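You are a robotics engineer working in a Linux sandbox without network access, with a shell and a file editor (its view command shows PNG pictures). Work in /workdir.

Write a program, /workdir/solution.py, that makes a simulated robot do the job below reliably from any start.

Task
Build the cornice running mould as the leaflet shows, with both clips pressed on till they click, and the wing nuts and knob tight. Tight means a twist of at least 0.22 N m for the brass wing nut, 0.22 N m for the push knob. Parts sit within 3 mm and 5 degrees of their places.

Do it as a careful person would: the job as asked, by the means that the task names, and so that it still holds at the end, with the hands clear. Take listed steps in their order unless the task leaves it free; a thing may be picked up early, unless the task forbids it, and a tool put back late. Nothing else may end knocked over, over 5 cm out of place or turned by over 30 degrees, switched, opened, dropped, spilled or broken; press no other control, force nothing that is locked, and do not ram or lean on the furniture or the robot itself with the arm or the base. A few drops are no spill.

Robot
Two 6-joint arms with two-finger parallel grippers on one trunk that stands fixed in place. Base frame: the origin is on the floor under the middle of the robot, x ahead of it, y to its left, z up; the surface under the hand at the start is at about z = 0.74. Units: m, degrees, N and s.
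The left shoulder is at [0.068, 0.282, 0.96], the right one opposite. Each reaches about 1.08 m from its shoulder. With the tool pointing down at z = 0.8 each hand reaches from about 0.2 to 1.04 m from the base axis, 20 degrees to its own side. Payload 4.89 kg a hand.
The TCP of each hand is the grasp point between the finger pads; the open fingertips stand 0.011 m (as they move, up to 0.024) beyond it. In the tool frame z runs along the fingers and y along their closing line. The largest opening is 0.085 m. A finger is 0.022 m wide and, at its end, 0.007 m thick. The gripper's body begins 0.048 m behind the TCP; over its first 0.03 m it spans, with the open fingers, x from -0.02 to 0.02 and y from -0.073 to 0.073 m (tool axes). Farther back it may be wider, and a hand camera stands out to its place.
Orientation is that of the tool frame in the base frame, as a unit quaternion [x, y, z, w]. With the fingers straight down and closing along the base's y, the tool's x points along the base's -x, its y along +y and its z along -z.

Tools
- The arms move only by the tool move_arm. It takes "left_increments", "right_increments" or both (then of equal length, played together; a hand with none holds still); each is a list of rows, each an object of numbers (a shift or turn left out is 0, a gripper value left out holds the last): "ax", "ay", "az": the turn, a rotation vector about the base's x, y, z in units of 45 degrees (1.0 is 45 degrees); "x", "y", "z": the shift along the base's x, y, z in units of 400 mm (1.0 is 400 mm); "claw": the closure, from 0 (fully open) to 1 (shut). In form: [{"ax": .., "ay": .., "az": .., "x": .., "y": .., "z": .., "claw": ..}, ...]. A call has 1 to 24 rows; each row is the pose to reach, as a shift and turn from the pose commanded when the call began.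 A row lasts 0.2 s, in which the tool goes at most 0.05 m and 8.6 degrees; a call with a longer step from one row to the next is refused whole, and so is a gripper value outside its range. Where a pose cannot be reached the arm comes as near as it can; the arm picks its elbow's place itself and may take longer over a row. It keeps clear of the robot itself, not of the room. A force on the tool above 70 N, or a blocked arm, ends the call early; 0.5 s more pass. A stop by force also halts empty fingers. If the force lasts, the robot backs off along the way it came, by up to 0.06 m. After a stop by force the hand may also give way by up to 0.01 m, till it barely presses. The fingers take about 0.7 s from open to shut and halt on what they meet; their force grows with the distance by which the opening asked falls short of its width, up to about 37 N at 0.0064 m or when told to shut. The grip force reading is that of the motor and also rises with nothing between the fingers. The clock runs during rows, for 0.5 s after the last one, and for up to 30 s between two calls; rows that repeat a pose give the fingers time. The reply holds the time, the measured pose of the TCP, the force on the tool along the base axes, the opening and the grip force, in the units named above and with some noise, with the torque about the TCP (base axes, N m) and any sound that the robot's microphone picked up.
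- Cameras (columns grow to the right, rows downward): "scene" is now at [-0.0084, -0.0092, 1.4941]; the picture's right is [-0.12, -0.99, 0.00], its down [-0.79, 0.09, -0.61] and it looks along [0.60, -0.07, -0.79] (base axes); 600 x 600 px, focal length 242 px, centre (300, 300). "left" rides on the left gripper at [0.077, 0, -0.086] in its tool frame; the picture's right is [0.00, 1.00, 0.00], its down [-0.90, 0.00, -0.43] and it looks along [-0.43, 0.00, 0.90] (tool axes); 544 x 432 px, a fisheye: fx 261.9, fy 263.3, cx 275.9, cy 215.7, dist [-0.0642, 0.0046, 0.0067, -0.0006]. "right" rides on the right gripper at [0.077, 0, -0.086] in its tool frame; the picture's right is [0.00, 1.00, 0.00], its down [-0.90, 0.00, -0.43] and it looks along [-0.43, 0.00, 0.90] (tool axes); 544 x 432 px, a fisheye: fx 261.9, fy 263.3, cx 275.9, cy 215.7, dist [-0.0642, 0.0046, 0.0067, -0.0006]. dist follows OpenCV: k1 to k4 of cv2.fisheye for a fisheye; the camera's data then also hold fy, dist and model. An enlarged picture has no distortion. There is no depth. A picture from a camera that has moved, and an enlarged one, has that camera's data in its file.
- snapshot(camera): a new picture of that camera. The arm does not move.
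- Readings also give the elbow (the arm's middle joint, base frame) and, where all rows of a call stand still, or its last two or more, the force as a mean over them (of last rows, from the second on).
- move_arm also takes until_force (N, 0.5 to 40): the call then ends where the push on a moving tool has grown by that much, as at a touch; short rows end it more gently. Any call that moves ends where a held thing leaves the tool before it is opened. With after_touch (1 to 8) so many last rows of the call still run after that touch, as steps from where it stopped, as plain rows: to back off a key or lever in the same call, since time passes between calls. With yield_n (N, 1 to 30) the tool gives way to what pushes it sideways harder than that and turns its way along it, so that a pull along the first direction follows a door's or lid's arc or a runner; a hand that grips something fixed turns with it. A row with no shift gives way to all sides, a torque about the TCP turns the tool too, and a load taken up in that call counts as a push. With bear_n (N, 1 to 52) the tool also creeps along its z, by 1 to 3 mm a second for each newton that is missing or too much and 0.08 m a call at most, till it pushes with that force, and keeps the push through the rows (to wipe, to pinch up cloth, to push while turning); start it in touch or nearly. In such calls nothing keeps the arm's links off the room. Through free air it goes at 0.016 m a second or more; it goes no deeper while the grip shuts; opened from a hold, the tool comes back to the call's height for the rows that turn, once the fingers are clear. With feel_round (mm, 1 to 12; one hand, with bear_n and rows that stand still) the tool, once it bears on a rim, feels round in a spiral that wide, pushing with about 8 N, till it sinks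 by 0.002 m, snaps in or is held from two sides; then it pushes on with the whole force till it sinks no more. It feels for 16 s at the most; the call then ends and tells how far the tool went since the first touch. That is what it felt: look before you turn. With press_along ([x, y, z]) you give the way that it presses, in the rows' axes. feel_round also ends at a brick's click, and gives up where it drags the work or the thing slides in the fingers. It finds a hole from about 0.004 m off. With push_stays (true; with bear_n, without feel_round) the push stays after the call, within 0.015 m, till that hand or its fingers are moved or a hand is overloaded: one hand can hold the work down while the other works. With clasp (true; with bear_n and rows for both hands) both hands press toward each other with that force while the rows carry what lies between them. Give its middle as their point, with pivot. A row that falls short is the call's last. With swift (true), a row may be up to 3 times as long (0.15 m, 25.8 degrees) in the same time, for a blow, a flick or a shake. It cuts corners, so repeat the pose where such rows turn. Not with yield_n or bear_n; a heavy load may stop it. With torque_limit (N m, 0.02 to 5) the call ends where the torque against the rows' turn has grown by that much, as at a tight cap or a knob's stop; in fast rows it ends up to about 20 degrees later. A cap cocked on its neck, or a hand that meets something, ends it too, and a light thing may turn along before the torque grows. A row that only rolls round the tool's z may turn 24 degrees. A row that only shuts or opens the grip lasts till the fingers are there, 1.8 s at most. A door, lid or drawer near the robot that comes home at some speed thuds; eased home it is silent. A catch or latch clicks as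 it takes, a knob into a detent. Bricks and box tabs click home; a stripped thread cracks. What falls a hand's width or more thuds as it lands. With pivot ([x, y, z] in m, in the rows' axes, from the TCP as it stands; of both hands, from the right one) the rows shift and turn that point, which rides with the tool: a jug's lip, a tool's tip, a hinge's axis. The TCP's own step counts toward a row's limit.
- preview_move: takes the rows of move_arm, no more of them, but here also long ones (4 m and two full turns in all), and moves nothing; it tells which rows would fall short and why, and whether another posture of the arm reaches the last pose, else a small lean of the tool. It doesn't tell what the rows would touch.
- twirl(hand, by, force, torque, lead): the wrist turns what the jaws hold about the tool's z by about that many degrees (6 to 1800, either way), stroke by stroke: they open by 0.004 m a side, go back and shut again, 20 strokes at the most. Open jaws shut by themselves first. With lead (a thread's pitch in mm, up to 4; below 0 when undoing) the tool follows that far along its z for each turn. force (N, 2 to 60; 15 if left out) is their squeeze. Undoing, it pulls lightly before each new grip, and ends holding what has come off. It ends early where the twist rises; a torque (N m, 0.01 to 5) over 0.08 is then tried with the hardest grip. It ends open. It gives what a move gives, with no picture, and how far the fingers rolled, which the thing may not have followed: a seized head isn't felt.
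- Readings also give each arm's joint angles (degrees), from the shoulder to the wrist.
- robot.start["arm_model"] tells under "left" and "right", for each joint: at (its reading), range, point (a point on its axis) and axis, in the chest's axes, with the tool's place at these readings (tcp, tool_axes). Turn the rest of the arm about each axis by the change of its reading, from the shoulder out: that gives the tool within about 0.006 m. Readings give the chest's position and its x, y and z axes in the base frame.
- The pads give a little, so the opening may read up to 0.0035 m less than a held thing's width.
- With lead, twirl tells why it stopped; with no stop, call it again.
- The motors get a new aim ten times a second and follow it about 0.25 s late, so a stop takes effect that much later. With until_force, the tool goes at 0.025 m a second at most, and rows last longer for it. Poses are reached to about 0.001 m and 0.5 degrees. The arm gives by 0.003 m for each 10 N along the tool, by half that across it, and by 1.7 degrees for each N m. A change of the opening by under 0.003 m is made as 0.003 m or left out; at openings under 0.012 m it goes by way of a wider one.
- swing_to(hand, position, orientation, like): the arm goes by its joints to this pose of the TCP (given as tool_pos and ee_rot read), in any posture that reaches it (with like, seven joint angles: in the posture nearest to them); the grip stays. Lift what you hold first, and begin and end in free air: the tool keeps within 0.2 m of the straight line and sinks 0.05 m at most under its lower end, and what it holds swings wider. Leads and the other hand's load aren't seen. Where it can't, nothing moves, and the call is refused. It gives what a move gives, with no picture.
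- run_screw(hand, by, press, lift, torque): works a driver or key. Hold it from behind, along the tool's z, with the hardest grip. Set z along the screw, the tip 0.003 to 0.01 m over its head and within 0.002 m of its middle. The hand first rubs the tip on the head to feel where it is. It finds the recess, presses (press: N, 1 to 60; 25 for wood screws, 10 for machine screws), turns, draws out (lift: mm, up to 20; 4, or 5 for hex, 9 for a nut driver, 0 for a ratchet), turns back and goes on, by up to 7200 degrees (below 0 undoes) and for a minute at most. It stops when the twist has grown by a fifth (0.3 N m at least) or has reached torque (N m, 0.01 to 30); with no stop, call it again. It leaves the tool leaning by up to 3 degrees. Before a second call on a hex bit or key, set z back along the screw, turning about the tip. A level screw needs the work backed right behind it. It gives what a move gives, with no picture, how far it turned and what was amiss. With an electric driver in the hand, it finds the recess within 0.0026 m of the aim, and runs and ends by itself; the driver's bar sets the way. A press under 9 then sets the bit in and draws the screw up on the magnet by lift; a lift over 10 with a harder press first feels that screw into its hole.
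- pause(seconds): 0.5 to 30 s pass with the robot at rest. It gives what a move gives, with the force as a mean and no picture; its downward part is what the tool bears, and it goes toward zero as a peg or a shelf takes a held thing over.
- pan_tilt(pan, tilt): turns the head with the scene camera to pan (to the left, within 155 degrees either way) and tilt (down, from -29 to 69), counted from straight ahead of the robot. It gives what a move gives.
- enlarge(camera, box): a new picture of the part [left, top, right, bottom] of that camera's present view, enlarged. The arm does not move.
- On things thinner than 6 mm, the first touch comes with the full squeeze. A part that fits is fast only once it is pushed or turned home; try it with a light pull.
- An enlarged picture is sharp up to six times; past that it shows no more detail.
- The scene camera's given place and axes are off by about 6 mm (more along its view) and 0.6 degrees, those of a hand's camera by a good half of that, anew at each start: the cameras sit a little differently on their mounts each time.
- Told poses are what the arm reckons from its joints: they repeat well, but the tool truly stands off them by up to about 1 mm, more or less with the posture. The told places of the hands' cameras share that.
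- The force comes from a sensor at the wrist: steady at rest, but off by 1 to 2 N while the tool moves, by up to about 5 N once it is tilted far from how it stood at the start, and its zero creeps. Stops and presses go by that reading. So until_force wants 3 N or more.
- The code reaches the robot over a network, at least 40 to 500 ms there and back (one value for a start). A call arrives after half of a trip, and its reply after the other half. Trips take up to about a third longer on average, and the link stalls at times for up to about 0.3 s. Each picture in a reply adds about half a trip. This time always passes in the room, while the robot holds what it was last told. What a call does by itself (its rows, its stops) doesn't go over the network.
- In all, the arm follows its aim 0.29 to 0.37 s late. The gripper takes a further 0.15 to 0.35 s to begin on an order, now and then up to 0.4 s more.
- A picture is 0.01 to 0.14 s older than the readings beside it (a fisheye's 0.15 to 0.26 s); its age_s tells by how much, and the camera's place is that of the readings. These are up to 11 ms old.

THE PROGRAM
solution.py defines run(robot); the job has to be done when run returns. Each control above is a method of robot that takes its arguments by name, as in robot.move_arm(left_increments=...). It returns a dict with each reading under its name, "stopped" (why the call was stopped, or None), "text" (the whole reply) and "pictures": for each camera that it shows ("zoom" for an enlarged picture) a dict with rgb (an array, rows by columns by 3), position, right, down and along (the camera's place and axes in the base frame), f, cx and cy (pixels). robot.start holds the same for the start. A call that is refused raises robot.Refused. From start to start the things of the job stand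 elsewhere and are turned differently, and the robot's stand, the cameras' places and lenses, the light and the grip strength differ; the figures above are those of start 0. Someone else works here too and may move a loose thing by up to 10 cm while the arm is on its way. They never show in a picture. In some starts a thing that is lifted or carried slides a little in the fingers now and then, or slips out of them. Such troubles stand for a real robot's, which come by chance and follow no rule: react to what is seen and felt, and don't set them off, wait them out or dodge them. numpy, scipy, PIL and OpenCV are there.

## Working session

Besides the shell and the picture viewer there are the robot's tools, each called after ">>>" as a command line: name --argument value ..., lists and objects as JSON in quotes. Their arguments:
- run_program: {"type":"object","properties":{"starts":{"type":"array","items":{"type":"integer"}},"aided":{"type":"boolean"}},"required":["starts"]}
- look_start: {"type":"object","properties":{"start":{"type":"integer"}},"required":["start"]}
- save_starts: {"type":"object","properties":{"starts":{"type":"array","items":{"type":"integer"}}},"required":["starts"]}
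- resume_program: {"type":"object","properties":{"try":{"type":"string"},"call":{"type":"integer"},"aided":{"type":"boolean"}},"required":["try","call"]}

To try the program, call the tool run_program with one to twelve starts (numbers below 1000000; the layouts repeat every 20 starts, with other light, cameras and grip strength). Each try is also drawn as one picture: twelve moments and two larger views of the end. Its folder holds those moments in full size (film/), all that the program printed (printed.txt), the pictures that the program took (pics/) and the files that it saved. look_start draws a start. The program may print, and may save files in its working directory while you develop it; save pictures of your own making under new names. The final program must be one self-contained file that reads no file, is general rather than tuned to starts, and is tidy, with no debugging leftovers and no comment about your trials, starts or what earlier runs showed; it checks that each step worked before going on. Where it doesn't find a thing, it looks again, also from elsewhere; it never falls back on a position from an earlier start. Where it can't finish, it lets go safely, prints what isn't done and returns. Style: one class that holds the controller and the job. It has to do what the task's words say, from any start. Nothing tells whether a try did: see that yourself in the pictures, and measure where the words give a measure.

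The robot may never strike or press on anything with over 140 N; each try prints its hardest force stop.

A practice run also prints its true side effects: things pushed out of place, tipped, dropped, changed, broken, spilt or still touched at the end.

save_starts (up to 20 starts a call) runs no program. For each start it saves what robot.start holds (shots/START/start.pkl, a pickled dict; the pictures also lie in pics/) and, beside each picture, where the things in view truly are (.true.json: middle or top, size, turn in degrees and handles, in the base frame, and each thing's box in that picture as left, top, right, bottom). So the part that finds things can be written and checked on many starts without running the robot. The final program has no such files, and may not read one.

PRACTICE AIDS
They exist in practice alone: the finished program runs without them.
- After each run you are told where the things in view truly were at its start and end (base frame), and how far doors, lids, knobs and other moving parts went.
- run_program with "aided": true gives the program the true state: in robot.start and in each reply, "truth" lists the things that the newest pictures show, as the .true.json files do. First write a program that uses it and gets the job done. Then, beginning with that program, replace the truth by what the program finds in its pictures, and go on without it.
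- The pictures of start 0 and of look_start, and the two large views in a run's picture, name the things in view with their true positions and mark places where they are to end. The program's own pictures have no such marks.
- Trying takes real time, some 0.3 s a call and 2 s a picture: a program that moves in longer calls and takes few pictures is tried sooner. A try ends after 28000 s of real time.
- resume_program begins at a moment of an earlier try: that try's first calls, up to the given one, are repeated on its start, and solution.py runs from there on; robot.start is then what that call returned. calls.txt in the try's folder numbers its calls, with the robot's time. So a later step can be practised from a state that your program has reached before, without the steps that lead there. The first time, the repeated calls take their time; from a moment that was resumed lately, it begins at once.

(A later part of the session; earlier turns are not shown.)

View /workdir/tmp/a.png

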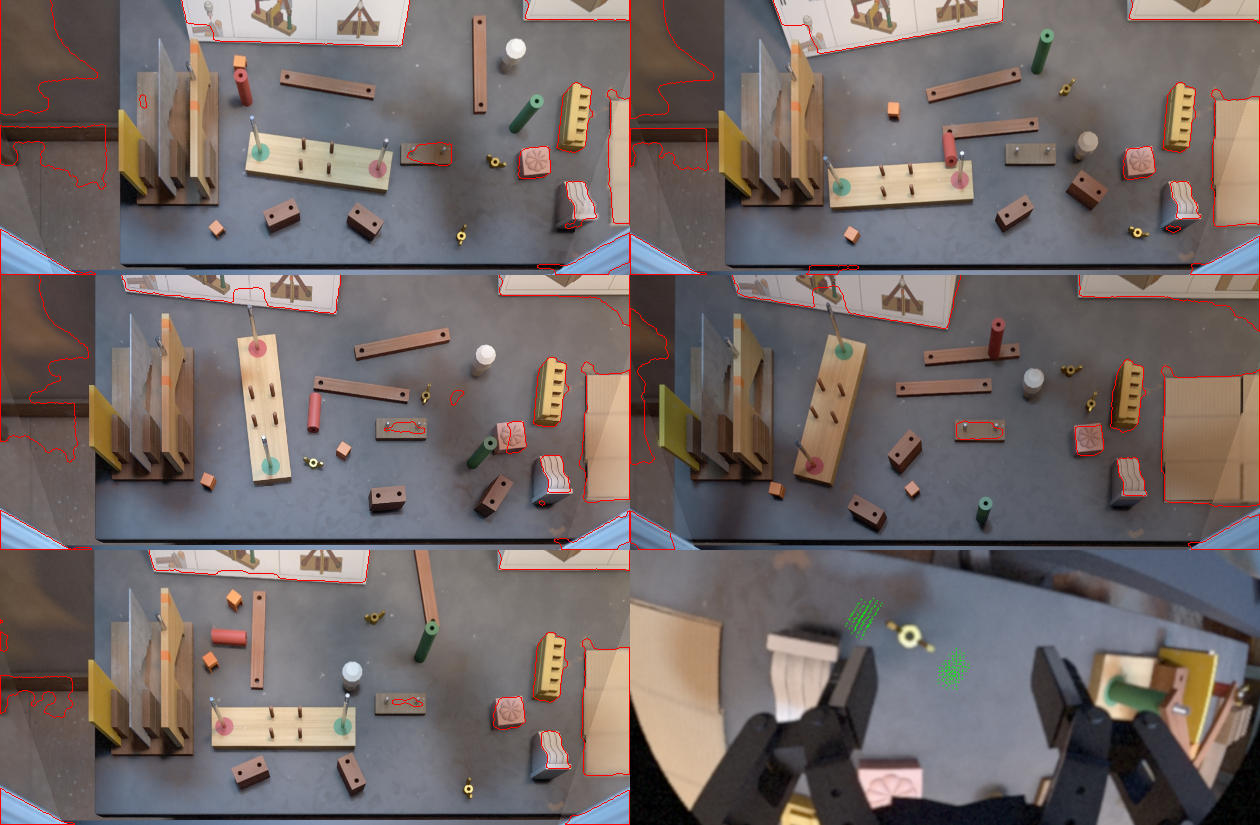

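```bash
cd /workdir && wc -l src/*.py dev/*.py && cat src/f_motion.py
```

```text
   162 src/a_geometry.py
   219 src/b_parts.py
   217 src/c_vision.py
   159 src/d_finding.py
   107 src/e_room.py
   159 src/f_motion.py
   211 src/g_looking.py
   241 src/h_handling.py
   297 src/i_job.py
    46 dev/base0.py
    19 dev/c0.py
    45 dev/collect.py
   127 dev/debug.py
    72 dev/lib.py
     7 dev/sf.py
    35 dev/t1.py
    43 dev/t2.py
    30 dev/t3.py
    16 dev/t4.py
    17 dev/t5.py
     8 dev/t6.py
    19 dev/t7.py
    24 dev/t8.py
    11 dev/t9.py
  2291 total


# ---------------------------------------------------------------------------- the controller

SIDES = {"left": 1, "right": -1}
DITHER = ((0, 0), (0, 0), (1.2, 0), (-1.2, 0), (0, 1.2), (0, -1.2))
SEATED = 1.8  # how far above its place a part may be felt and still count as home
PRESS = 28.0  # N, on a clip
TWIST = 0.33  # N m, on the wing nuts and the knob
STROKE = 155.0  # how far the wrist rolls to either side
LEAD = 2.0  # the hand's advance for a turn: the thread's pitch and a light push
NUTS = {"wing nut": 27.8, "knob": 47.0}  # the TCP's heights over their seats


class MouldBuilder:
    """Holds the robot and what is known of the bench, and does the job.

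    A step that goes wrong raises RuntimeError; the hands then let go and it is tried afresh.
    """

    def __init__(self, robot):
        self.robot = robot
        self.reading = robot.start
        chest = shift(*1000 * np.array(robot.start["chest position"]))
        chest[:3, :3] = np.array(robot.start["chest axes"]).T
        self.arms = {hand: make_arm(robot.start["arm_model"][hand], chest) for hand in HANDS}
        self.aim = {hand: self.tool(hand) for hand in HANDS}
        self.hand = HANDS[0]
        self.mounts = {camera: np.eye(4) for camera in (*HANDS, "scene")}
        self.parts = [SimpleNamespace(kind=kind, form=kind.form, pose=None, seat=None, last=None,
                                      misses=[], turned=0)
                      for kind in KINDS.values() for _ in range(kind.count)]
        self.slipper, self.stock = self.parts[:2]
        self.held = self.hold = self.width = self.origin = self.spin = self.site = None
        self.rack, self.sounds, self.mould_lost = [], "", False
        self.clutter = np.float32(np.clip(2 * (GRID[..., 0] - 600), 0, 280))

    # ------------------------------------------------------------------------ moving

    def call(self, control, **arguments):
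        reply = getattr(self.robot, control)(**arguments)
        self.sounds += str(reply.get("heard", ""))
        if "left_tool_pos" in reply:
            self.reading = reply
            if self.held:
                self.shift_part(self.held, self.tool() @ self.hold)
        return reply

    def tool(self, hand=None):
        hand = hand or self.hand
        pose = shift(*1000 * np.array(self.reading[hand + "_tool_pos"]))
        pose[:3, :3] = Rotation.from_quat(self.reading[hand + "_ee_rot"]).as_matrix()
        return pose

    def opening(self):
        return 1000 * self.reading[self.hand + "_opening"]

    def twist(self):
        """The torque on the hand about the upright, against a clockwise turn."""
        return self.reading[self.hand + "_moment"][2]

    def roll(self, pose):
        """How far the wrist is rolled from its middle in a pose, clockwise as seen from behind."""
        arm = self.arms[self.hand]
        angles = solve_arm(arm, pose, -10)
        return 0.0 if angles is None else angles[5] * np.sign(arm.axes[5] @ arm.tool[:3, 2])

    def rows(self, poses, opening=None):
        aim, rows = self.aim[self.hand], []
        for pose in poses:
            values = *(pose[:3, 3] - aim[:3, 3]) / 400, *turn_between(aim, pose) / 45
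            rows.append(dict(zip(("x", "y", "z", "ax", "ay", "az"), map(float, values))))
            if opening is not None:
                rows[-1]["claw"] = float(np.clip(1 - opening / FULL_OPENING, 0, 1))
        return {self.hand + "_increments": rows}

    def play(self, poses, opening=None, **options):
        """Takes the working hand through some poses. Tells whether it was stopped on the way."""
        for first in range(0, len(poses), 22):
            rows = poses[first:first + 22]
            stopped = self.call("move_arm", **self.rows(rows, opening), **options)["stopped"]
            self.track(rows[-1], bool(stopped))
            if stopped:
                return True
        return False

    def track(self, aim, cut_short):
        """Keeps count of the pose that the arm is told to hold, which its next rows start from."""
        tool = self.tool()
        if cut_short:
            aim = shift(z=tool[2, 3] - aim[2, 3]) @ aim
        miss, twist = tool[:3, 3] - aim[:3, 3], turn_between(aim, tool)
        loaded = not cut_short and length(np.array(self.reading[self.hand + "_wrist_force"])) > 6
        share = 0 if loaded else 1 if length(miss) > 3 or length(twist) > 2 else 0.3
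        self.aim[self.hand] = nudge(shift(*aim[:3, 3]), share * np.append(miss, twist)) @ aim

    def move(self, goal, stride=20, opening=None):
        self.follow(between(self.aim[self.hand], goal, stride), opening)

    def follow(self, poses, opening=None):
        """Goes through free air and comes to rest."""
        stopped = self.play(poses + poses[-1:], opening)
        self.check_grip()
        if stopped or length(self.tool()[:3, 3] - poses[-1][:3, 3]) > 8:
            raise RuntimeError("the arm did not get through")

    def feel(self, goal, force=4.0, stride=2.0):
        """Goes straight on till the hand meets something. Gives the way that was left to go."""
        self.play(between(self.aim[self.hand], goal, stride), until_force=force)
        self.check_grip()
        return length(self.tool()[:3, 3] - goal[:3, 3])

    def check_grip(self):
        if self.held and self.opening() < 0.4 * self.width - 0.6:
            part, self.held = self.held, None
            self.lose(part)
            raise RuntimeError(f"the {part.kind.name} slipped out of the fingers")

    def route(self, start, goal):
        """Poses close together from one to another, as the joints would turn evenly."""
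        arm = self.arms[self.hand]
        first, last = solve_arm(arm, start, -4), solve_arm(arm, goal, -4)
        if first is None or last is None:
            return [start] + between(start, goal, 10, 3)
        count = int(max(abs(last - first).max() / 2.5, length(goal[:3, 3] - start[:3, 3]) / 10))
        return [start] + [forward(arm, angles)[0]
                          for angles in np.linspace(first, last, count + 2)[1:-1]] + [goal]

    def travel(self, goal, opening=None):
        """Goes up, across no higher than needed, and straight down to a pose."""
        points = np.vstack([hand_points(round(width or self.opening())) for width in (0, opening)])
        if self.held:
            points = np.vstack([points, apply(self.hold, self.held.form.edges[:, 0])])
        heights = cv2.dilate(self.heights(self.held), disc(12))
        route = self.route(self.aim[self.hand], goal)
        levels = [pose[2, 3] + max(0, 20 - headroom(heights, apply(pose, points))) for pose in route]
        levels = ndimage.maximum_filter1d(levels, 5)
        levels = np.minimum(np.maximum.accumulate(levels), np.maximum.accumulate(levels[::-1])[::-1])
        raised = [shift(z=level - pose[2, 3]) @ pose for level, pose in zip(levels, route)]
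        stride = 30 if self.held else 45
        across = thinned(raised, stride) + between(raised[-1], goal, 25)
        if opening is None:
            return self.follow(between(route[0], raised[0], 20) + across)
        if raised[0][2, 3] > route[0][2, 3] + 8:
            self.play(between(route[0], raised[0], 30))
        self.follow(across + [goal] * (5 - len(across)), opening)

    def use(self, hand):
        """Works on with the given hand, with the other one out of its way."""
        self.hand = HANDS[hand == HANDS[0]]
        parking = shift(640, 450 * SIDES[self.hand], 1150) @ DOWN
        if length(self.tool()[:3, 3] - parking[:3, 3]) > 20:
            self.travel(parking)
        self.hand = hand

    def stand_back(self):
        """Lifts both hands out of the head camera's view of the bench."""
        for self.hand in self.hand, HANDS[self.hand == HANDS[0]]:
            self.travel(shift(560, 170 * SIDES[self.hand], 1130) @ DOWN)
```

```bash
cd /workdir && cat src/h_handling.py
```

```text
    # ------------------------------------------------------------------------ choosing a grip

    def reaches(self, hand, pose, heights):
        """Whether an arm can take a pose with its wrist clear of the bench's things."""
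        arm, wrist = self.arms[hand], apply(pose, -WRIST * Z)
        ways = {side: length((wrist - self.arms[side].points[0])[:2]) for side in HANDS}
        if not 300 < ways.pop(hand) < 880 or min(ways.values()) < 325 or wrist[1] * SIDES[hand] < -240:
            return False
        angles = solve_arm(arm, pose, 7)
        return angles is not None and headroom(heights, forward(arm, angles)[1][3:5]) > 100

    def easiest(self, hand, ends, heights):
        """Of some ends of a carry, the cheapest one that an arm can reach."""
        base = self.arms[hand].points[0]
        costs = [end.cost + (wrap(heading(-end.tool[:3, 0]) - heading(end.tool[:3, 3] - base))
                             / 130) ** 2 + length(end.tool[:3, 3] - base) / 600 for end in ends]
        for i in np.argsort(costs):
            if costs[i] < 50 and self.reaches(hand, ends[i].tool, heights):
                return costs[i], ends[i]
        return np.inf, None

    def plan(self, part, goals, slant=50):
        """Chooses the hand and grip that take a part to one of some (cost, pose) goals."""
        known = relief(self.things(part, *self.fitted_parts() * (part is self.slipper)))
        maps = np.array([cv2.erode(known, disc(2))] + [
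            cv2.dilate(heights, disc(margin))
            for heights, margin in itertools.product((known, self.clutter), (2, 10))])
        broad = cv2.dilate(np.maximum(known, self.clutter), disc(60))
        starts = [(0, part.pose @ twin) for twin in part.kind.twins]
        options = []
        for cost, grip, width in grips_of(part.kind):
            picks = [start for start in starts if lean(start[1] @ grip @ DOWN) < 50]
            places = [goal for goal in goals if lean(goal[1] @ grip @ DOWN) < slant]
            if picks and places:
                ends = [[grip_at(*end, grip, width, maps) for end in side]
                        for side in (picks, places)]
                for hand in HANDS:
                    (first, pick), (last, place) = (self.easiest(hand, side, broad) for side in ends)
                    options.append(SimpleNamespace(
                        cost=cost + first + last + 0.3 * (hand != self.hand), hand=hand,
                        grip=grip, width=width, pick=pick, place=place))
        for option in sorted(options, key=lambda option: option.cost)[:8]:
            if option.cost < np.inf:
                self.use(option.hand)
                if self.passable(option.pick.tool) and self.passable(option.place.tool):
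                    return option
        return None

    def passable(self, goal):
        route = self.route(self.aim[self.hand], shift(z=110) @ goal)
        poses = route[::-1 - len(route) // 8][::-1] + [goal]
        return "short" not in self.call("preview_move", **self.rows(poses))["text"]

    def spots(self, part, rests):
        """The (cost, pose) of some roomy places on the bench to put a part down."""
        room = room_in(np.maximum(self.heights(part), relief([(ZONE, self.site)])))
        places = GRID[33:215:7, ::7].reshape(-1, 3)
        reach = np.min([length((places - arm.points[0])[:, :2]) for arm in self.arms.values()], 0)
        places = places[(reach > 335) & (abs(places[:, 1]) < 430)]
        goals = []
        for rest, yaw in itertools.product(rests, range(0, 360, 30)):
            free = room[cells(places[:, None] + footprint(part.form, turn(Z, yaw) @ rest))].min(1)
            costs = 60 / np.clip(free - 6, 1, 30) + length(places - part.pose[:3, 3]) / 200
            goals += [(costs[i], on_bench(*places[i, :2], yaw) @ rest)
                      for i in np.argsort(costs)[:9:4] if free[i] > 8]
        return goals

    # ------------------------------------------------------------------------ taking and putting

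    def fetch(self, part, goals, slant=50):
        """Takes a part so that it can go to one of the goals, by way of the bench if need be.

        goals gives the (cost, pose) goals as things then stand. Returns the goal chosen.
        """
        for _ in range(8):
            self.find(part)
            for other in self.burdens(part):
                self.set_aside(other)
            option = self.plan(part, goals(), slant)
            if option is None:
                self.set_aside(part)
            elif self.take(part, option):
                return option.place
        raise RuntimeError(f"the {part.kind.name} could not be picked up")

    def neighbours(self, part, gap):
        return [other for other in self.loose_parts() if other is not part
                and other.pose is not None
                and gap_to(part.form, part.pose, apply(other.pose, other.form.edges[:, 0])).min() < gap]

    def burdens(self, part):
        """The loose parts that may be leaning or standing on a part."""
        top = apply(part.pose, part.form.solids[0])[:, 2].max()
        return [other for other in self.neighbours(part, 4) if other.kind.name not in PLATES
                and other.form.radius < part.form.radius
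                and apply(other.pose, other.form.corners)[:, 2].max() > top]

    def set_aside(self, part, crowded_out=False):
        """Stands a part on a free spot: upright, or on its side where it lay upside down."""
        for _ in range(6):
            self.find(part)
            for other in self.burdens(part):
                self.set_aside(other)
            option = self.plan(part, self.spots(part, part.kind.rests[:1]))
            if option is None and lean(part.pose) > 60:
                sides = [rest for rest in part.kind.rests if 60 < lean(rest) < 120]
                option = self.plan(part, self.spots(part, sides))
            if option is None:
                crowd = self.neighbours(part, 12) or self.neighbours(part, 40)
                if crowded_out or not crowd:
                    break
                self.set_aside(crowd[0], crowded_out=True)
            elif self.take(part, option):
                return self.put_down(option.place)
        raise RuntimeError(f"the {part.kind.name} could not be moved")

    def take(self, part, option):
        """Looks at a part from two sides and grips it, unless it no longer lies as planned."""
        part.pose, pick = option.pick.pose, option.pick.tool
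        roll = -35 * np.sign(solve_arm(self.arms[self.hand], pick)[5])
        views = []
        for pose in shift(z=110) @ pick @ turn(Z, -roll), shift(z=55) @ pick:
            self.travel(self.clear_of_things(pose, option.pick.opening), option.pick.opening)
            views += self.look_at(part)
        if not self.measure(part, views):
            missed = part.pose
            self.lose(part)
            self.find(part)
            part.misses.append(missed)
            return False
        for other in self.neighbours(part, 80):
            self.confirm(other, views[::2], 6, 0.6)
        way, spin = difference(pick, part.pose @ option.grip)
        if way > 5 or spin > 8:
            return False
        pick = part.pose @ option.grip
        lowest = apply(pick, hand_points(round(option.width)))[:, 2].min()
        goal = shift(z=max(0, BENCH + 1.5 - lowest)) @ pick
        self.move(shift(z=self.tool()[2, 3] - goal[2, 3]) @ goal)
        if self.feel(goal, 5, 4) > 2.5:
            raise RuntimeError(f"the fingers met something on the way to the {part.kind.name}")
        self.play([self.aim[self.hand]], 0)
        if not -4 < self.opening() - option.width < 2:
            raise RuntimeError(f"the fingers did not close on the {part.kind.name}")
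        offset = (inverse(self.tool()) @ pick)[:3, 3] * (1, 0, 1)
        self.held, self.hold = part, shift(*offset) @ inverse(option.grip)
        self.width, self.origin, part.misses = option.width, option.pick, []
        self.origin.pose = part.pose
        self.feel(shift(z=14) @ self.aim[self.hand], 20, 5)
        return True

    def clear_of_things(self, pose, opening):
        """A pose of the empty hand, raised as far as it takes to be clear of everything."""
        heights = cv2.dilate(self.heights(), disc(8))
        return shift(z=max(0, 8 - headroom(heights, apply(pose, hand_points(round(opening)))))) @ pose

    def watch_hold(self, views):
        """Finds how the held part sits between the pads, where it may have slid down."""
        part, frame = self.held, self.tool() @ shift(z=15)
        pieces, others = [(part.form, np.eye(4))], self.things(part)
        spin = 4 if part.kind.name == "wing nut" else 0.5
        result = fit(views, pieces, part.pose, (1, 0.3, 0.1, 0.1, 0.2, spin), others, 1.5, frame)
        slid = max((fit(views, pieces, shift(z=-drop) @ part.pose, (1, 0.3, 3, 0.1, 2, spin), others,
                        2, frame) for drop in range(-4, 25, 4)), key=lambda result: result.support)
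        slid = fit(views, pieces, slid.pose, (1, 0.3, 2, 0.1, 2, spin), others, 1, frame)
        if slid.support > result.support + 0.06 and max(difference(slid.pose, result.pose)) > 1.5:
            result = slid
        if result.support > 0.4:
            self.hold = inverse(self.tool()) @ result.pose
            self.shift_part(part, result.pose)
        return result.support > 0.4

    def put_down(self, end):
        """Lowers the held part till the bench bears it, and lets go."""
        clear = 75 if self.held.kind.name in PLATES else 25
        self.travel(shift(z=clear) @ end.pose @ inverse(self.hold))
        self.watch_hold([self.look()])
        goal = end.pose @ inverse(self.hold)
        self.move(shift(z=clear) @ goal)
        if self.feel(shift(z=6) @ goal, 4, 4) < 2:
            self.feel(shift(z=-8) @ goal, 4, 1.3)
        part = self.held
        self.release(end.opening)
        self.shift_part(part, end.pose)

    def release(self, opening):
        self.held = None
        self.play([self.aim[self.hand]], opening)

    def let_go(self):
        """Puts back what is held, opens the fingers and lifts the hand clear."""
        try:
            if self.held:
                self.put_down(self.origin)
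        except (RuntimeError, self.robot.Refused):
            if self.held:
                self.play(between(self.aim[self.hand], shift(z=-250) @ self.aim[self.hand], 4),
                          until_force=4)
        self.release(min(self.opening() + 10, FULL_OPENING))
        self.play(between(self.aim[self.hand], shift(z=70) @ self.aim[self.hand], 15))

    # ------------------------------------------------------------------------ setting out

    def choose_site(self):
        """The slipper's pose with room for the whole mould that takes the fewest moves."""
        sites = np.array([self.slipper.pose] + [on_bench(*site) for site in itertools.product(
            range(250, 480, 15), range(-180, 240, 15), range(-180, 1, 15))])

        def spread(points):
            return np.einsum("sij,pj->spi", sites[:, :3, :3], points) + sites[:, None, :3, 3]

        outline = spread(np.vstack([footprint(self.slipper.form), footprint(self.stock.form),
                                    [(0, 52, 0), (0, -52, 0), (25, 190, 0)]]))
        room = room_in(np.maximum(self.clutter, relief(self.rack)))[cells(outline)].min(1)
        room = np.minimum(room, outline[..., 0].min(1) - BENCH_FRONT)
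        costs = 20 / np.clip(room - 4, 0.1, 25) + 1.3 * (np.arange(len(sites)) > 0)
        studs = spread([(-STUD_X, 0, 0), (STUD_X, 0, 0), (0, 170, 0)])
        for arm in self.arms.values():
            ways = (studs - arm.points[0])[..., :2]
            costs += 0.1 * np.maximum(abs(length(ways) - 580).max(1) - 240, 0)
            costs += 20 * ((unit(ways[:, 2]) * sites[:, :2, 1]).sum(1) < -0.8)
        costs += 0.1 * np.maximum(abs(studs[..., 1]).max(1) - 225, 0)
        for part in self.loose_parts():
            costs += in_the_way(part, sites) * (1.5 if part.kind.name == "brace" else 1)
        return sites[(costs - 0.3 * sites[:, 0, 1]).argmin()]

    def clear_site(self, wanted=None):
        """Moves the loose parts out of the mould's way, but for the kind that is wanted next."""
        self.find(*self.loose_parts())
        for part in sorted(self.loose_parts(), key=lambda part: -part.form.corners[:, 2].max()):
            if part.kind.name != wanted and in_the_way(part, self.site[None])[0]:
                self.set_aside(part)

    def set_out(self):
        """Makes room for the mould and lays the slipper there."""
        self.find(*self.parts)
        self.site = self.choose_site()
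        self.clear_site()
        if max(difference(self.slipper.pose, self.site)) > 5:
            self.put_down(self.fetch(self.slipper, lambda: [(0, self.site)]))
```

```bash
cd /workdir && cat src/i_job.py
```

```text
    # ------------------------------------------------------------------------ fitting parts

    def seat_pose(self, seat):
        """Where a part belongs as the mould stands now. A brace spans two studs."""
        pose = (self.slipper if seat.base == "slipper" else self.stock).pose @ seat.place
        if seat.name != "brace":
            return pose
        span = (apply(self.stock.pose, STUD_Y * Y) - pose[:3, 3]) * (1, 1, 0)
        return shift(*pose[:3, 3] + span / 2) @ turn(Z, heading(span))

    def over(self, seat, rise=0.0, across=0.0, along=0.0):
        """The tool's pose with the held part at an offset from its seat, in the mould's axes."""
        offset = self.slipper.pose[:3, :3] @ (across, along, rise)
        return shift(*offset) @ self.seat_pose(seat) @ self.spin @ inverse(self.hold)

    def watch_mould(self, views):
        """Corrects the poses of the slipper and the stock. Tells which of them showed."""
        return {"slipper": self.confirm(self.slipper, views, 5, 0.45),
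                "stock": self.stock.seat and self.confirm(self.stock, views, 4, 0.4)}

    def line_up(self, seat, *offset):
        """Brings the held part to an offset from its seat, by what the hand's camera shows."""
        for _ in range(4):
            goal = self.over(seat, *offset)
            if self.feel(goal, 5, 4) > 3:
                raise RuntimeError(f"the {seat.title} met something on its way")
            views = self.look_at(self.held)
            if not self.watch_mould(views)[seat.base]:
                self.mould_lost = True
                raise RuntimeError("the mould is not where it was")
            self.watch_hold(views)
            if max(difference(goal, self.over(seat, *offset))) < 2:
                return self.move(self.over(seat, *offset))
        raise RuntimeError(f"the {seat.title} could not be lined up")

    def enter(self, seat, depth):
        """Feeds the held part in by a depth, trying close around where it does not go at once."""
        self.travel(self.over(seat, seat.rise + 25))
        self.line_up(seat, seat.rise + 25)
        for aside in DITHER:
            self.line_up(seat, seat.rise + 4, *aside)
            if self.feel(self.over(seat, seat.rise - depth, *aside), 6, 1.5) < 2:
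                return aside
            self.move(self.over(seat, seat.rise + 4, *aside))
        raise RuntimeError(f"the {seat.title} did not go on")

    def push_home(self, seat, across=0.0, along=0.0):
        """Slides the held part down till it bears on its seat, wiggling it where it catches."""
        for radius in 1.2, 1.8, 2.4, 2.4, 0:
            if self.rise_over(seat) > 10:
                self.feel(self.over(seat, 5, across, along), 6, 4)
            self.feel(self.over(seat, -5, across, along), 8, 1.3)
            if self.rise_over(seat) > SEATED:
                self.watch_hold(self.look_at(self.held))
            rise = self.rise_over(seat)
            if rise < SEATED:
                return
            pressed = shift(z=-2) @ self.aim[self.hand]
            self.follow([shift(*radius * turn(Z, angle)[:3, 0]) @ pressed
                         for angle in range(0, 720, 45)] + [shift(z=2) @ pressed])
        raise RuntimeError(f"the {seat.title} did not go home")

    def rise_over(self, seat):
        """How far the held part's middle stands above its place."""
        middle = self.held.form.middle
        return apply(self.held.pose, middle)[2] - apply(self.seat_pose(seat), middle)[2]

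    def slip_on(self, seat):
        self.push_home(seat, *self.enter(seat, 16))

    def slot_stock(self, seat):
        self.travel(self.over(seat, 60, 5))
        self.line_up(seat, 60, 5)
        self.straddle(seat, 2, 5)
        self.move(self.over(seat, 5, 0.2))
        self.push_home(seat, 0.2)

    def straddle(self, seat, across, rise):
        """Lowers a plate's notch over the slipper, down to a rise."""
        for along in 0, 0, 1.5, -1.5, 3, -3:
            self.line_up(seat, seat.rise + 5, across, along)
            if self.feel(self.over(seat, rise, across, along), 6, 1.5) < 2:
                return
            self.move(self.over(seat, seat.rise + 5, across, along))
        raise RuntimeError(f"the {seat.title} did not go over the slipper")

    def slot_zinc(self, seat):
        """No finger fits beside the stock, so the zinc slides the last bit by its own weight."""
        self.travel(self.over(seat, 100, 4))
        self.line_up(seat, 100, 4)
        self.line_up(seat, 28, 4)
        self.move(self.over(seat, 26, 1.2))
        self.feel(self.over(seat, 0, 1.2), 4, 1.3)
        self.move(shift(z=1) @ self.aim[self.hand])

    def slot_packing(self, seat):
        """The packing sweeps the zinc and the stock against the far cheek on its way in."""
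        self.travel(self.over(seat, 92, 18))
        self.line_up(seat, 92, 18)
        self.line_up(seat, 45, 18)
        for across in -0.3, -1.2, -2.2, -3.5:
            self.move(self.over(seat, 44, across), stride=2)
            if self.feel(self.over(seat, 30, across), 7, 1.5) < 2:
                self.line_up(seat, 18)
                self.feel(self.over(seat, -3), 7, 1.3)
                return self.move(shift(z=1) @ self.aim[self.hand])
        raise RuntimeError("the packing piece did not go between the zinc and the cheek block")

    def press_clip(self, seat):
        """The clip goes on canted, so that its lower leg draws the zinc against the stock."""
        def canted(rise, across, angle=15):
            leg = self.seat_pose(seat) @ shift(8 + across, 0, rise)
            return leg @ turn(Y, angle) @ inverse(leg) @ self.over(seat, rise, across)

        self.travel(self.over(seat, seat.rise + 25))
        self.line_up(seat, seat.rise + 25)
        self.sounds = ""
        for across in -1.5, -0.7, -2.3:
            self.line_up(seat, seat.rise + 5)
            self.move(canted(seat.rise + 3, 5))
            rise = seat.rise - 5.8 + self.feel(canted(seat.rise - 7, 5), 3, 1)
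            self.move(canted(rise, 5))
            self.move(canted(rise, across), 1.5)
            self.follow([canted(rise, across, angle) for angle in range(12, -1, -3)])
            if self.feel(self.over(seat, rise - 6, across / 3), 8, 1) < 2:
                return self.feel(self.over(seat, -20), PRESS, 1.3)
            self.move(self.over(seat, seat.rise + 5, across))
        raise RuntimeError(f"the {seat.title} did not go on")

    def start_nut(self, seat):
        """Lets a nut or the knob down over the plain end of its stud, as far as the thread."""
        self.feel(self.over(seat, 0, *self.enter(seat, 5)), 4, 1.3)

    def place(self, seat):
        """Fetches a part and leaves it on its seat, with the fingers still round it."""
        self.clear_site(seat.name)
        part = min((part for part in self.loose_parts() if part.kind.name == seat.name),
                   key=lambda part: difference(part.pose, self.slipper.pose)[0])
        spins = KINDS["knob"].spins if seat.name == "wing nut" else part.kind.spins
        goal = shift(z=22 * (seat.name in PLATES[1:])) @ self.seat_pose(seat)
        end = self.fetch(part, lambda: [(0, goal @ spin) for spin in spins], slant=3)
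        self.spin = inverse(goal) @ end.pose
        {"stock": self.slot_stock, "zinc profile": self.slot_zinc, "clip": self.press_clip,
         "packing piece": self.slot_packing, "wing nut": self.start_nut,
         "knob": self.start_nut}.get(seat.name, self.slip_on)(seat)
        self.release(self.width + 5 if seat.name in PLATES[1:] else end.opening)
        if seat.name not in NUTS:
            part.pose = self.seat_pose(seat) @ self.spin
        part.seat, part.turned = seat, 0
        return part

    # ------------------------------------------------------------------------ making fast

    def tamp(self, part, force):
        """Presses on a part with the shut fingertips. Gives how far it stands above its place."""
        top = apply(self.seat_pose(part.seat), Z * part.form.corners[:, 2].max())
        touch = self.aim[self.hand].copy()
        touch[:3, 3] = top + Z * fingertip(0)
        self.travel(shift(z=35) @ touch)
        self.play([self.aim[self.hand]], 0)
        proud = self.feel(shift(z=15) @ touch, 5, 4) + 15
        if proud < 17:
            proud = self.feel(shift(z=-15) @ touch, force, 1.5) - 15
        self.move(shift(z=35) @ touch)
        self.release(50)
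        return proud

    def settle_plate(self, part):
        proud = self.tamp(part, 6)
        if abs(proud) > SEATED:
            part.seat, part.pose = None, shift(z=proud) @ part.pose
            raise RuntimeError(f"the {part.kind.name} did not slide home")

    def snap_clip(self, part):
        """A clip that has not clicked between the fingers is pressed on its back."""
        if "snap" not in self.sounds:
            proud = self.tamp(part, PRESS + 8)
            if "snap" not in self.sounds and abs(proud) > SEATED:
                part.seat, part.pose = None, shift(z=proud) @ part.pose
                raise RuntimeError("the clip did not click")

    def regrip(self, part):
        """Takes a fresh grip on a nut, with the wrist rolled back. Gives the idle torque reading."""
        grip = part.pose @ turn(Z, part.kind.grips[0][1]) @ DOWN
        height = self.seat_pose(part.seat)[2, 3] + NUTS[part.kind.name]
        middle = (shift(*part.pose[:2, 3], height)
                  @ turn(Z, heading(-grip[:3, 0]) + self.roll(grip)) @ DOWN)
        start = (self.roll(grip) + STROKE) % part.kind.repeat - STROKE
        if self.opening() < 52:
            self.release(56)
        if self.tool()[2, 3] > height + 15:
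            self.travel(middle @ turn(Z, start), 56)
        self.follow([middle @ turn(Z, angle) for angle in steps(self.roll(self.tool()), start, 22)])
        idle = self.twist()
        self.play([self.aim[self.hand]], 0)
        if self.opening() < 12:
            self.lose(part)
            raise RuntimeError(f"the {part.kind.name} came off its stud")
        return idle

    def wind(self, part, angles, **options):
        """Turns a gripped nut on through some angles. Tells whether the hand was stopped."""
        aim, start = self.aim[self.hand], self.roll(self.tool())
        stopped = self.play([aim @ turn(Z, angle) @ shift(z=LEAD * angle / 360) for angle in angles],
                            **options)
        angle = self.roll(self.tool()) - start
        part.pose, part.turned = part.pose @ turn(Z, -angle), part.turned + angle
        return stopped

    def tighten(self, part):
        """Runs a nut down by long strokes, then by small steps till it holds the full twist."""
        snug = False
        for _ in range(28):
            idle = self.regrip(part)
            room = STROKE - self.roll(self.tool())
            if not snug:
                snug = self.wind(part, steps(0, room, 12), torque_limit=0.12)
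                continue
            for angle in np.arange(0, room, 3):
                self.wind(part, [3, 3])
                if self.twist() - idle > TWIST:
                    self.release(56)
                    if part.turned < 1100:
                        raise RuntimeError(f"the {part.seat.title} jammed on its thread")
                    part.pose[2, 3] = self.seat_pose(part.seat)[2, 3]
                    return
                snug = angle < 45 or self.twist() - idle > 0.09
                if not snug:
                    break
        raise RuntimeError(f"the {part.seat.title} did not come tight")

    def inspect(self, part):
        """Lifts the hand off a fitted part and looks whether that has stayed in its place."""
        for roll in 0, -60 * np.sign(self.roll(self.tool())):
            self.move(shift(z=50) @ self.aim[self.hand] @ turn(Z, roll))
            views = [self.look()]
            self.watch_mould(views)
            if self.confirm(part, views, 2, 0.4):
                return
        pose, part.pose = part.pose, None
        if self.recognise(self.overview()[:3], [part], 0.62, fallen=True):
            part.seat = None
            raise RuntimeError(f"the {part.kind.name} has not stayed in its place")
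        part.pose = pose

    # ------------------------------------------------------------------------ the job

    def find_mould(self):
        """Looks for the slipper afresh; what is fitted to it has gone along."""
        was, self.slipper.pose = self.slipper.pose, None
        try:
            self.find(self.slipper)
        finally:
            pose, self.slipper.pose = self.slipper.pose, was
        self.shift_part(self.slipper, pose)
        self.mould_lost = False

    def fit_part(self, seat):
        if self.mould_lost:
            self.find_mould()
        if not self.stock.seat and max(difference(self.slipper.pose, self.site)) > 12:
            self.set_out()
        part = next((part for part in self.parts if part.seat is seat), None) or self.place(seat)
        if seat.name in PLATES[1:]:
            self.settle_plate(part)
        elif seat.name == "clip":
            self.snap_clip(part)
        elif seat.name in NUTS:
            self.tighten(part)
        self.inspect(part)

    def attempt(self, step, *arguments):
        """Tries a step a few times. Tells whether it was done."""
        for _ in range(5):
            try:
                step(*arguments)
                return True
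            except (RuntimeError, self.robot.Refused) as trouble:
                print(f"Setback: {trouble}.")
                self.let_go()
        return False

    def build(self):
        pending = list(SEATS)
        if self.attempt(self.survey) and self.attempt(self.set_out):
            while pending and self.attempt(self.fit_part, pending[0]):
                pending.pop(0)
        self.attempt(self.stand_back)
        if pending:
            print("Not done:", ", ".join(seat.title for seat in pending))
        else:
            print("The mould is built.")


def run(robot):
    MouldBuilder(robot).build()
```

```bash
cd /workdir && cat src/e_room.py src/g_looking.py
```

```text
# ---------------------------------------------------------------------------- room on the bench

def clutter_map(views, known):
    """A cautious guess at the height of whatever is neither bare bench nor a known thing."""
    bare = np.zeros(GRID.shape[:2], bool)
    for view in views:
        red, green, blue = cv2.split(cv2.blur(view.rgb, (3, 3)) / bench_colour(view))
        warmth, brightness = (red + 0.1) / (blue + 0.1), np.maximum(red, green)
        plain = (warmth > 0.55) & (warmth < 1.35) & (brightness > 0.3) & (brightness < 1.6)
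        bare |= on_grid(view, plain | silhouette(view, known, 6), GRID) > 0.5
    taken = cv2.morphologyEx(np.uint8(~bare), cv2.MORPH_OPEN, disc(5))
    taken = ndimage.binary_fill_holes(cv2.morphologyEx(taken, cv2.MORPH_CLOSE, disc(8)))
    return np.float32(taken * np.clip(2 * room_in(~taken), 40, 280))


def disc(radius):
    return cv2.getStructuringElement(cv2.MORPH_ELLIPSE, (2 * int(radius / CELL) + 1,) * 2)


def room_in(heights):
    """How far each cell lies from the nearest one that is taken."""
    return CELL * ndimage.distance_transform_edt(heights == 0)


def cells(points):
    """The rows and columns of the bench's grid under some points."""
    index = ((points[..., :2] - GRID[0, 0, :2]) / CELL).round().astype(np.int32)
    return index[..., 0].clip(0, GRID.shape[0] - 1), index[..., 1].clip(0, GRID.shape[1] - 1)


def relief(things):
    """The heights of some (shape, pose) things over the bench."""
    heights = np.zeros(GRID.shape[:2], np.float32)
    solids = [apply(pose, corners) for form, pose in things for corners in form.solids]
    for corners in sorted(solids, key=lambda corners: corners[:, 2].max()):
        outline = cv2.convexHull(np.column_stack(cells(corners)[::-1]))
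        cv2.fillConvexPoly(heights, outline, max(corners[:, 2].max() - BENCH, 1))
    return heights


def headroom(heights, points):
    """How far the lowest of some points stays over each of a stack of height maps."""
    return (points[:, 2] - BENCH - heights[(..., *cells(points))]).min(-1)


def footprint(form, pose=np.eye(4)):
    """Points on the bench under a shape's edges."""
    points = apply(pose, form.edges[:, 0]) * (1, 1, 0)
    return np.unique((points / 5).round(), axis=0) * 5


def in_the_way(part, sites):
    """For each of some sites of the mould, whether a loose part lies where it is to be built."""
    if part.pose is None or part.kind.name in PLATES:
        return np.zeros(len(sites), bool)
    points = footprint(part.form, part.pose) + (BENCH + 1) * Z
    local = np.einsum("sji,spj->spi", sites[:, :3, :3], points - sites[:, None, :3, 3])
    faces = ZONE.planes[part.kind.name != "cheek block"]
    return (local @ faces[:, :3].T + faces[:, 3]).max(2).min(1) < 0


def grips_of(kind):
    """The (cost, tool's pose in the part's frame, width) of each way to take a kind of part."""
    for rank, (point, yaw, width) in enumerate(kind.grips):
        for side, tilt in itertools.product((0, 180), range(-180, 180, 15)):
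            depth = 9 - 6.5 * abs(np.sin(np.radians(2 * tilt)))
            yield 0.3 * rank, (shift(*point) @ turn(Z, yaw + side) @ DOWN @ turn(Y, tilt)
                               @ shift(z=depth - fingertip(width))), width


def between(start, end, stride, swing=8.0):
    """Poses in a straight line from one pose to another, without the first."""
    way, spin = end[:3, 3] - start[:3, 3], turn_between(start, end)
    count = int(max(length(way) / stride, length(spin) / swing) + 0.999) or 1
    axes = shift(*-start[:3, 3]) @ start
    return [shift(*start[:3, 3] + way * share) @ turn(spin, share) @ axes
            for share in np.arange(1, count + 1) / count]


def steps(start, end, stride):
    """Evenly spaced numbers from one to another, without the first."""
    return np.linspace(start, end, int(abs(end - start) / stride) + 2)[1:]


def thinned(path, stride):
    """Poses along a path, after its first, that each lie one row's way from the one before."""
    dense = [pose for start, end in zip(path, path[1:]) for pose in between(start, end, 8, 2)]
    kept = [path[0]]
    for pose, following in zip(dense, dense[1:]):
        if (length(following[:3, 3] - kept[-1][:3, 3]) > stride
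                or length(turn_between(kept[-1], following)) > 8):
            kept.append(pose)
    return kept[1:] + [path[-1]]


def grip_at(cost, pose, grip, width, maps):
    """One end of a carry, with the opening that suits it and a cost for slant and crowding."""
    tool, choices = pose @ grip, []
    shut = headroom(maps, apply(tool, hand_points(round(width))))
    for opening, extra in (min(width + 22, FULL_OPENING), 0), (width + 9, 0.5):
        room = np.minimum(shut, headroom(maps, apply(tool, hand_points(round(opening)))))
        choices.append((extra + (room < -1.5) @ np.array([100, 3, 1, 4, 1]), opening))
    crowding, opening = min(choices)
    return SimpleNamespace(cost=cost + crowding + lean(tool @ DOWN) / 20, pose=pose, tool=tool,
                           opening=opening)

    # ------------------------------------------------------------------------ looking

    def things(self, *without):
        """The (shape, pose) of all that is known to stand on the bench."""
        return self.rack + [(part.form, part.pose) for part in self.parts if part.pose is not None
                            and not any(part is other for other in without)]

    def heights(self, *without):
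        return np.maximum(self.clutter, relief(self.things(*without)))

    def loose_parts(self):
        return [part for part in self.parts[1:] if not part.seat and part is not self.held]

    def fitted_parts(self):
        return [part for part in self.parts if part.seat]

    def view_of(self, picture, camera):
        view = moved_view(make_view(picture, camera), self.mounts[camera])
        if camera == self.hand:
            view.covers = [(hand_cover(round(self.opening())), self.tool())]
        return view

    def look(self, camera=None):
        camera = camera or self.hand
        return self.view_of(self.call("snapshot", camera=camera)["pictures"][camera], camera)

    def zoom(self, view, point, width):
        """An enlarged view of what lies around a point."""
        whole = np.array(view.rgb.shape[1::-1])
        size = width * view.focal[0] / ((point - view.pose[:3, 3]) @ view.pose[:3, 2])
        size = int(np.clip(size, 90, 400))
        left, top = np.clip(project(view, point) - size / 2, 0, whole - size).astype(int).tolist()
        reply = self.call("enlarge", camera=view.camera, box=[left, top, left + size, top + size])
        return self.view_of(reply["pictures"]["zoom"], view.camera)

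    def look_at(self, part):
        """The hand camera's whole view, and an enlarged one of a part."""
        view = self.look()
        return [view, self.zoom(view, apply(part.pose, part.form.middle), 2 * part.form.radius + 50)]

    def overview(self):
        self.stand_back()
        view = self.look("scene")
        return [self.zoom(view, np.array([400, y, BENCH]), 560) for y in (300, 0, -300)] + [view]

    def look_down(self, x, y):
        """A hand's view of a place on the bench."""
        self.use(HANDS[y < 0] if abs(y) > 100 else self.hand)
        above = shift(np.clip(x + 40, 330 + 0.1 * abs(y), 560), np.clip(y, -400, 400), BENCH + 210)
        self.travel(self.clear_of_things(above @ DOWN, FULL_OPENING), FULL_OPENING)
        return self.look()

    def sweep(self):
        """Views of the whole bench from close by, one after the other."""
        for side in -1, 1:
            for x, y in (320, 330), (290, 110), (480, 110), (500, 360):
                yield [self.look_down(x, y * side)]

    def outlooks(self, parts):
        """Groups of views: of where some parts were last, of the whole bench, and from close by."""
        for part in parts:
            if part.last is not None:
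                yield [self.look_down(*part.last[:2].tolist())]
        yield self.overview()[:3]
        yield from self.sweep()

    def lose(self, part):
        part.last, part.pose, part.seat = apply(part.pose, part.form.middle), None, None

    def recognise(self, views, parts, least=0.55, fallen=False):
        """Gives a pose to those of some missing parts that show clearly enough."""
        for kind in KINDS.values():
            missing = [part for part in parts if part.kind is kind and part.pose is None]
            found = [sighting for view in views if missing
                     for sighting in self.sightings(view, kind, fallen)]
            for score, pose in sorted(found, key=lambda sighting: -sighting[0]):
                taken = [part.pose for part in self.parts
                         if part.kind is kind and part.pose is not None]
                taken += [miss for part in missing for miss in part.misses
                          if abs(lean(miss) - lean(pose)) < 30]
                middle = [apply(pose, kind.form.middle)]
                if missing and score > least and all(
                        gap_to(kind.form, at, middle)[0] > 8 for at in taken):
                    missing.pop().pose = pose
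        return all(part.pose is not None for part in parts)

    def sightings(self, view, kind, fallen):
        """Where a kind of part shows: upright or, once fallen, any way up and on the slipper too."""
        if kind.name == "zinc profile":
            return self.zinc_sightings(view)
        colours = colour_map(view, kind.colour) * (1 - silhouette(view, view.covers, 1))
        if kind.name == "slipper":
            return [(score, green_end_ahead(view, pose))
                    for score, pose in sightings(view, kind, kind.rests, colours, ())]
        others = self.things(self.slipper)[len(self.rack):]
        slipper = self.things(*self.parts[1:])[len(self.rack):]
        colours *= 1 - silhouette(view, others, 1)
        rests = kind.rests if fallen or "pillar" in kind.name else kind.rests[:1]
        found = sightings(view, kind, rests, colours * (1 - silhouette(view, slipper, 1)),
                          others + slipper)
        board = silhouette(view, slipper) > silhouette(view, others + view.covers)
        if fallen and board.any():
            colours *= standing_out(view, board) * silhouette(view, slipper, 12)
            found += sightings(view, kind, [shift(z=20) @ rest for rest in rests], colours, others)
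        return found

    def zinc_sightings(self, view):
        """The zinc has the bench's colour: it is sought by its edges alone, along the rack."""
        slots = [at for _, at in self.rack[:1]] or [self.stock.pose] * (self.stock.pose is not None)
        form, found = SHAPES["zinc profile"], []
        for slot, aside in itertools.product(slots, (-120, -90, -60, -30, 30, 60, 90, 120)):
            pose = best_match(view, form, [slot @ shift(aside)], 16)
            result = fit([view], [(form, np.eye(4))], pose, FLAT_PLAY, self.things(), 2,
                         mount_play=(3, 3, 6, 0, 0, 0))
            found.append((result.support * min(1, result.count / 100), result.pose))
        return found

    def search(self, parts, outlooks, fallen=True):
        """Looks for missing parts till they show clearly; else takes the likeliest places."""
        seen = []
        for views in outlooks if parts else ():
            seen += views
            if self.recognise(views, parts, 0.58 if fallen else 0.55, fallen):
                return
        self.recognise(seen, parts, 0.38, fallen)

    def confirm(self, part, views, reach, least=0.55):
        """Corrects a part's pose by some views, if it shows in them about where it should be."""
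        others, pieces = self.things(part), [(part.form, np.eye(4))]
        result = fit(views, pieces, part.pose, FLAT_PLAY, others, reach, mount_play=RANGE_PLAY)
        if result.support > least:
            self.shift_part(part, result.pose)
        return result.support > least

    def shift_part(self, part, pose):
        """Notes a part's new pose; what is fitted to it goes along."""
        change = pose @ inverse(part.pose)
        for other in self.fitted_parts():
            if part is self.slipper or other.seat.base == part.kind.name:
                other.pose = change @ other.pose
        part.pose = pose

    def measure(self, part, views):
        """Finds a part's exact pose in two views; it may be propped up on something."""
        others, pieces = self.things(part), [(part.form, np.eye(4))]
        rough = fit(views, pieces, part.pose, (8, 8, 8, 6, 6, 8), others, 12)
        free = fit(views, pieces, rough.pose, (4, 4, 4, 4, 4, 6), others, 3)
        flat = fit(views, pieces, settled(part.form, free.pose), FLAT_PLAY, others, 2,
                   mount_play=RANGE_PLAY)
        if part.kind.name == "clip":
            return self.accept(part, best_face(views, part.form, flat.pose, others))
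        propped = max(difference(flat.pose, free.pose)) > 4.5 and free.support > flat.support + 0.05
        return self.accept(part, free if propped else flat)

    def accept(self, part, result):
        clear = result.weakest > 0.38 and result.support > 0.5
        if clear:
            self.shift_part(part, result.pose)
        return clear

    def calibrate(self, hand):
        """Finds how a hand's camera sits on its mount, by rolling the wrist over the slipper."""
        for _ in range(4):
            self.use(hand)
            x, y = np.clip(self.slipper.pose[:2, 3], (330, -180), (520, 180))
            outward = heading((x, y) - self.arms[hand].points[0, :2]) + 15 * SIDES[hand]
            views, pose, mount = [], self.slipper.pose, np.eye(4)
            for roll in -120, -40, 40, 120:
                self.travel(shift(z=155) @ on_bench(x, y, outward - roll * SIDES[hand]) @ DOWN)
                views.append(self.look())
            for reach in 30, 6, 2:
                result = fit([moved_view(view, mount) for view in views],
                             [(self.slipper.form, np.eye(4))], pose, (20, 20, 0, 0, 0, 4),
                             reach=reach, mount_play=(4, 4, 6, 0.5, 0.5, 0.5))
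                pose, mount = result.pose, mount @ result.mount
            if result.weakest > 0.5:
                self.slipper.pose, self.mounts[hand] = pose, self.mounts[hand] @ mount
                return
            self.lose(self.slipper)
            self.find(self.slipper)
        raise RuntimeError("the hand cameras could not be checked against the slipper")

    def find(self, *parts):
        missing = [part for part in parts if part.pose is None]
        self.search(missing, self.outlooks(missing))
        for part in missing:
            if part.pose is None:
                part.misses = []
                raise RuntimeError(f"the {part.kind.name} is nowhere to be seen")

    def survey(self):
        """Checks the cameras, finds all parts and maps what else stands on the bench."""
        self.call("pan_tilt", pan=0, tilt=60)
        views = self.overview()
        self.recognise(views[:3], self.parts)
        self.clutter = clutter_map(views, self.things())
        self.find(self.slipper)
        for hand in HANDS:
            self.calibrate(hand)
        views = self.overview()
        mount = fit(views[:3], [(self.slipper.form, np.eye(4))], self.slipper.pose, (0,) * 6,
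                    reach=30, mount_play=(7, 7, 10, 0.7, 0.7, 0.7)).mount
        self.mounts["scene"] = self.mounts["scene"] @ mount
        views = [moved_view(view, mount) for view in views]
        for part in self.loose_parts():
            part.pose = None
        self.search(self.loose_parts(), itertools.chain([views[:3]], self.sweep()), fallen=False)
        self.rack = [(RACK, part.pose) for part in self.parts
                     if part.kind.name in PLATES and part.pose is not None]
        self.clutter = clutter_map(views, self.things())
```

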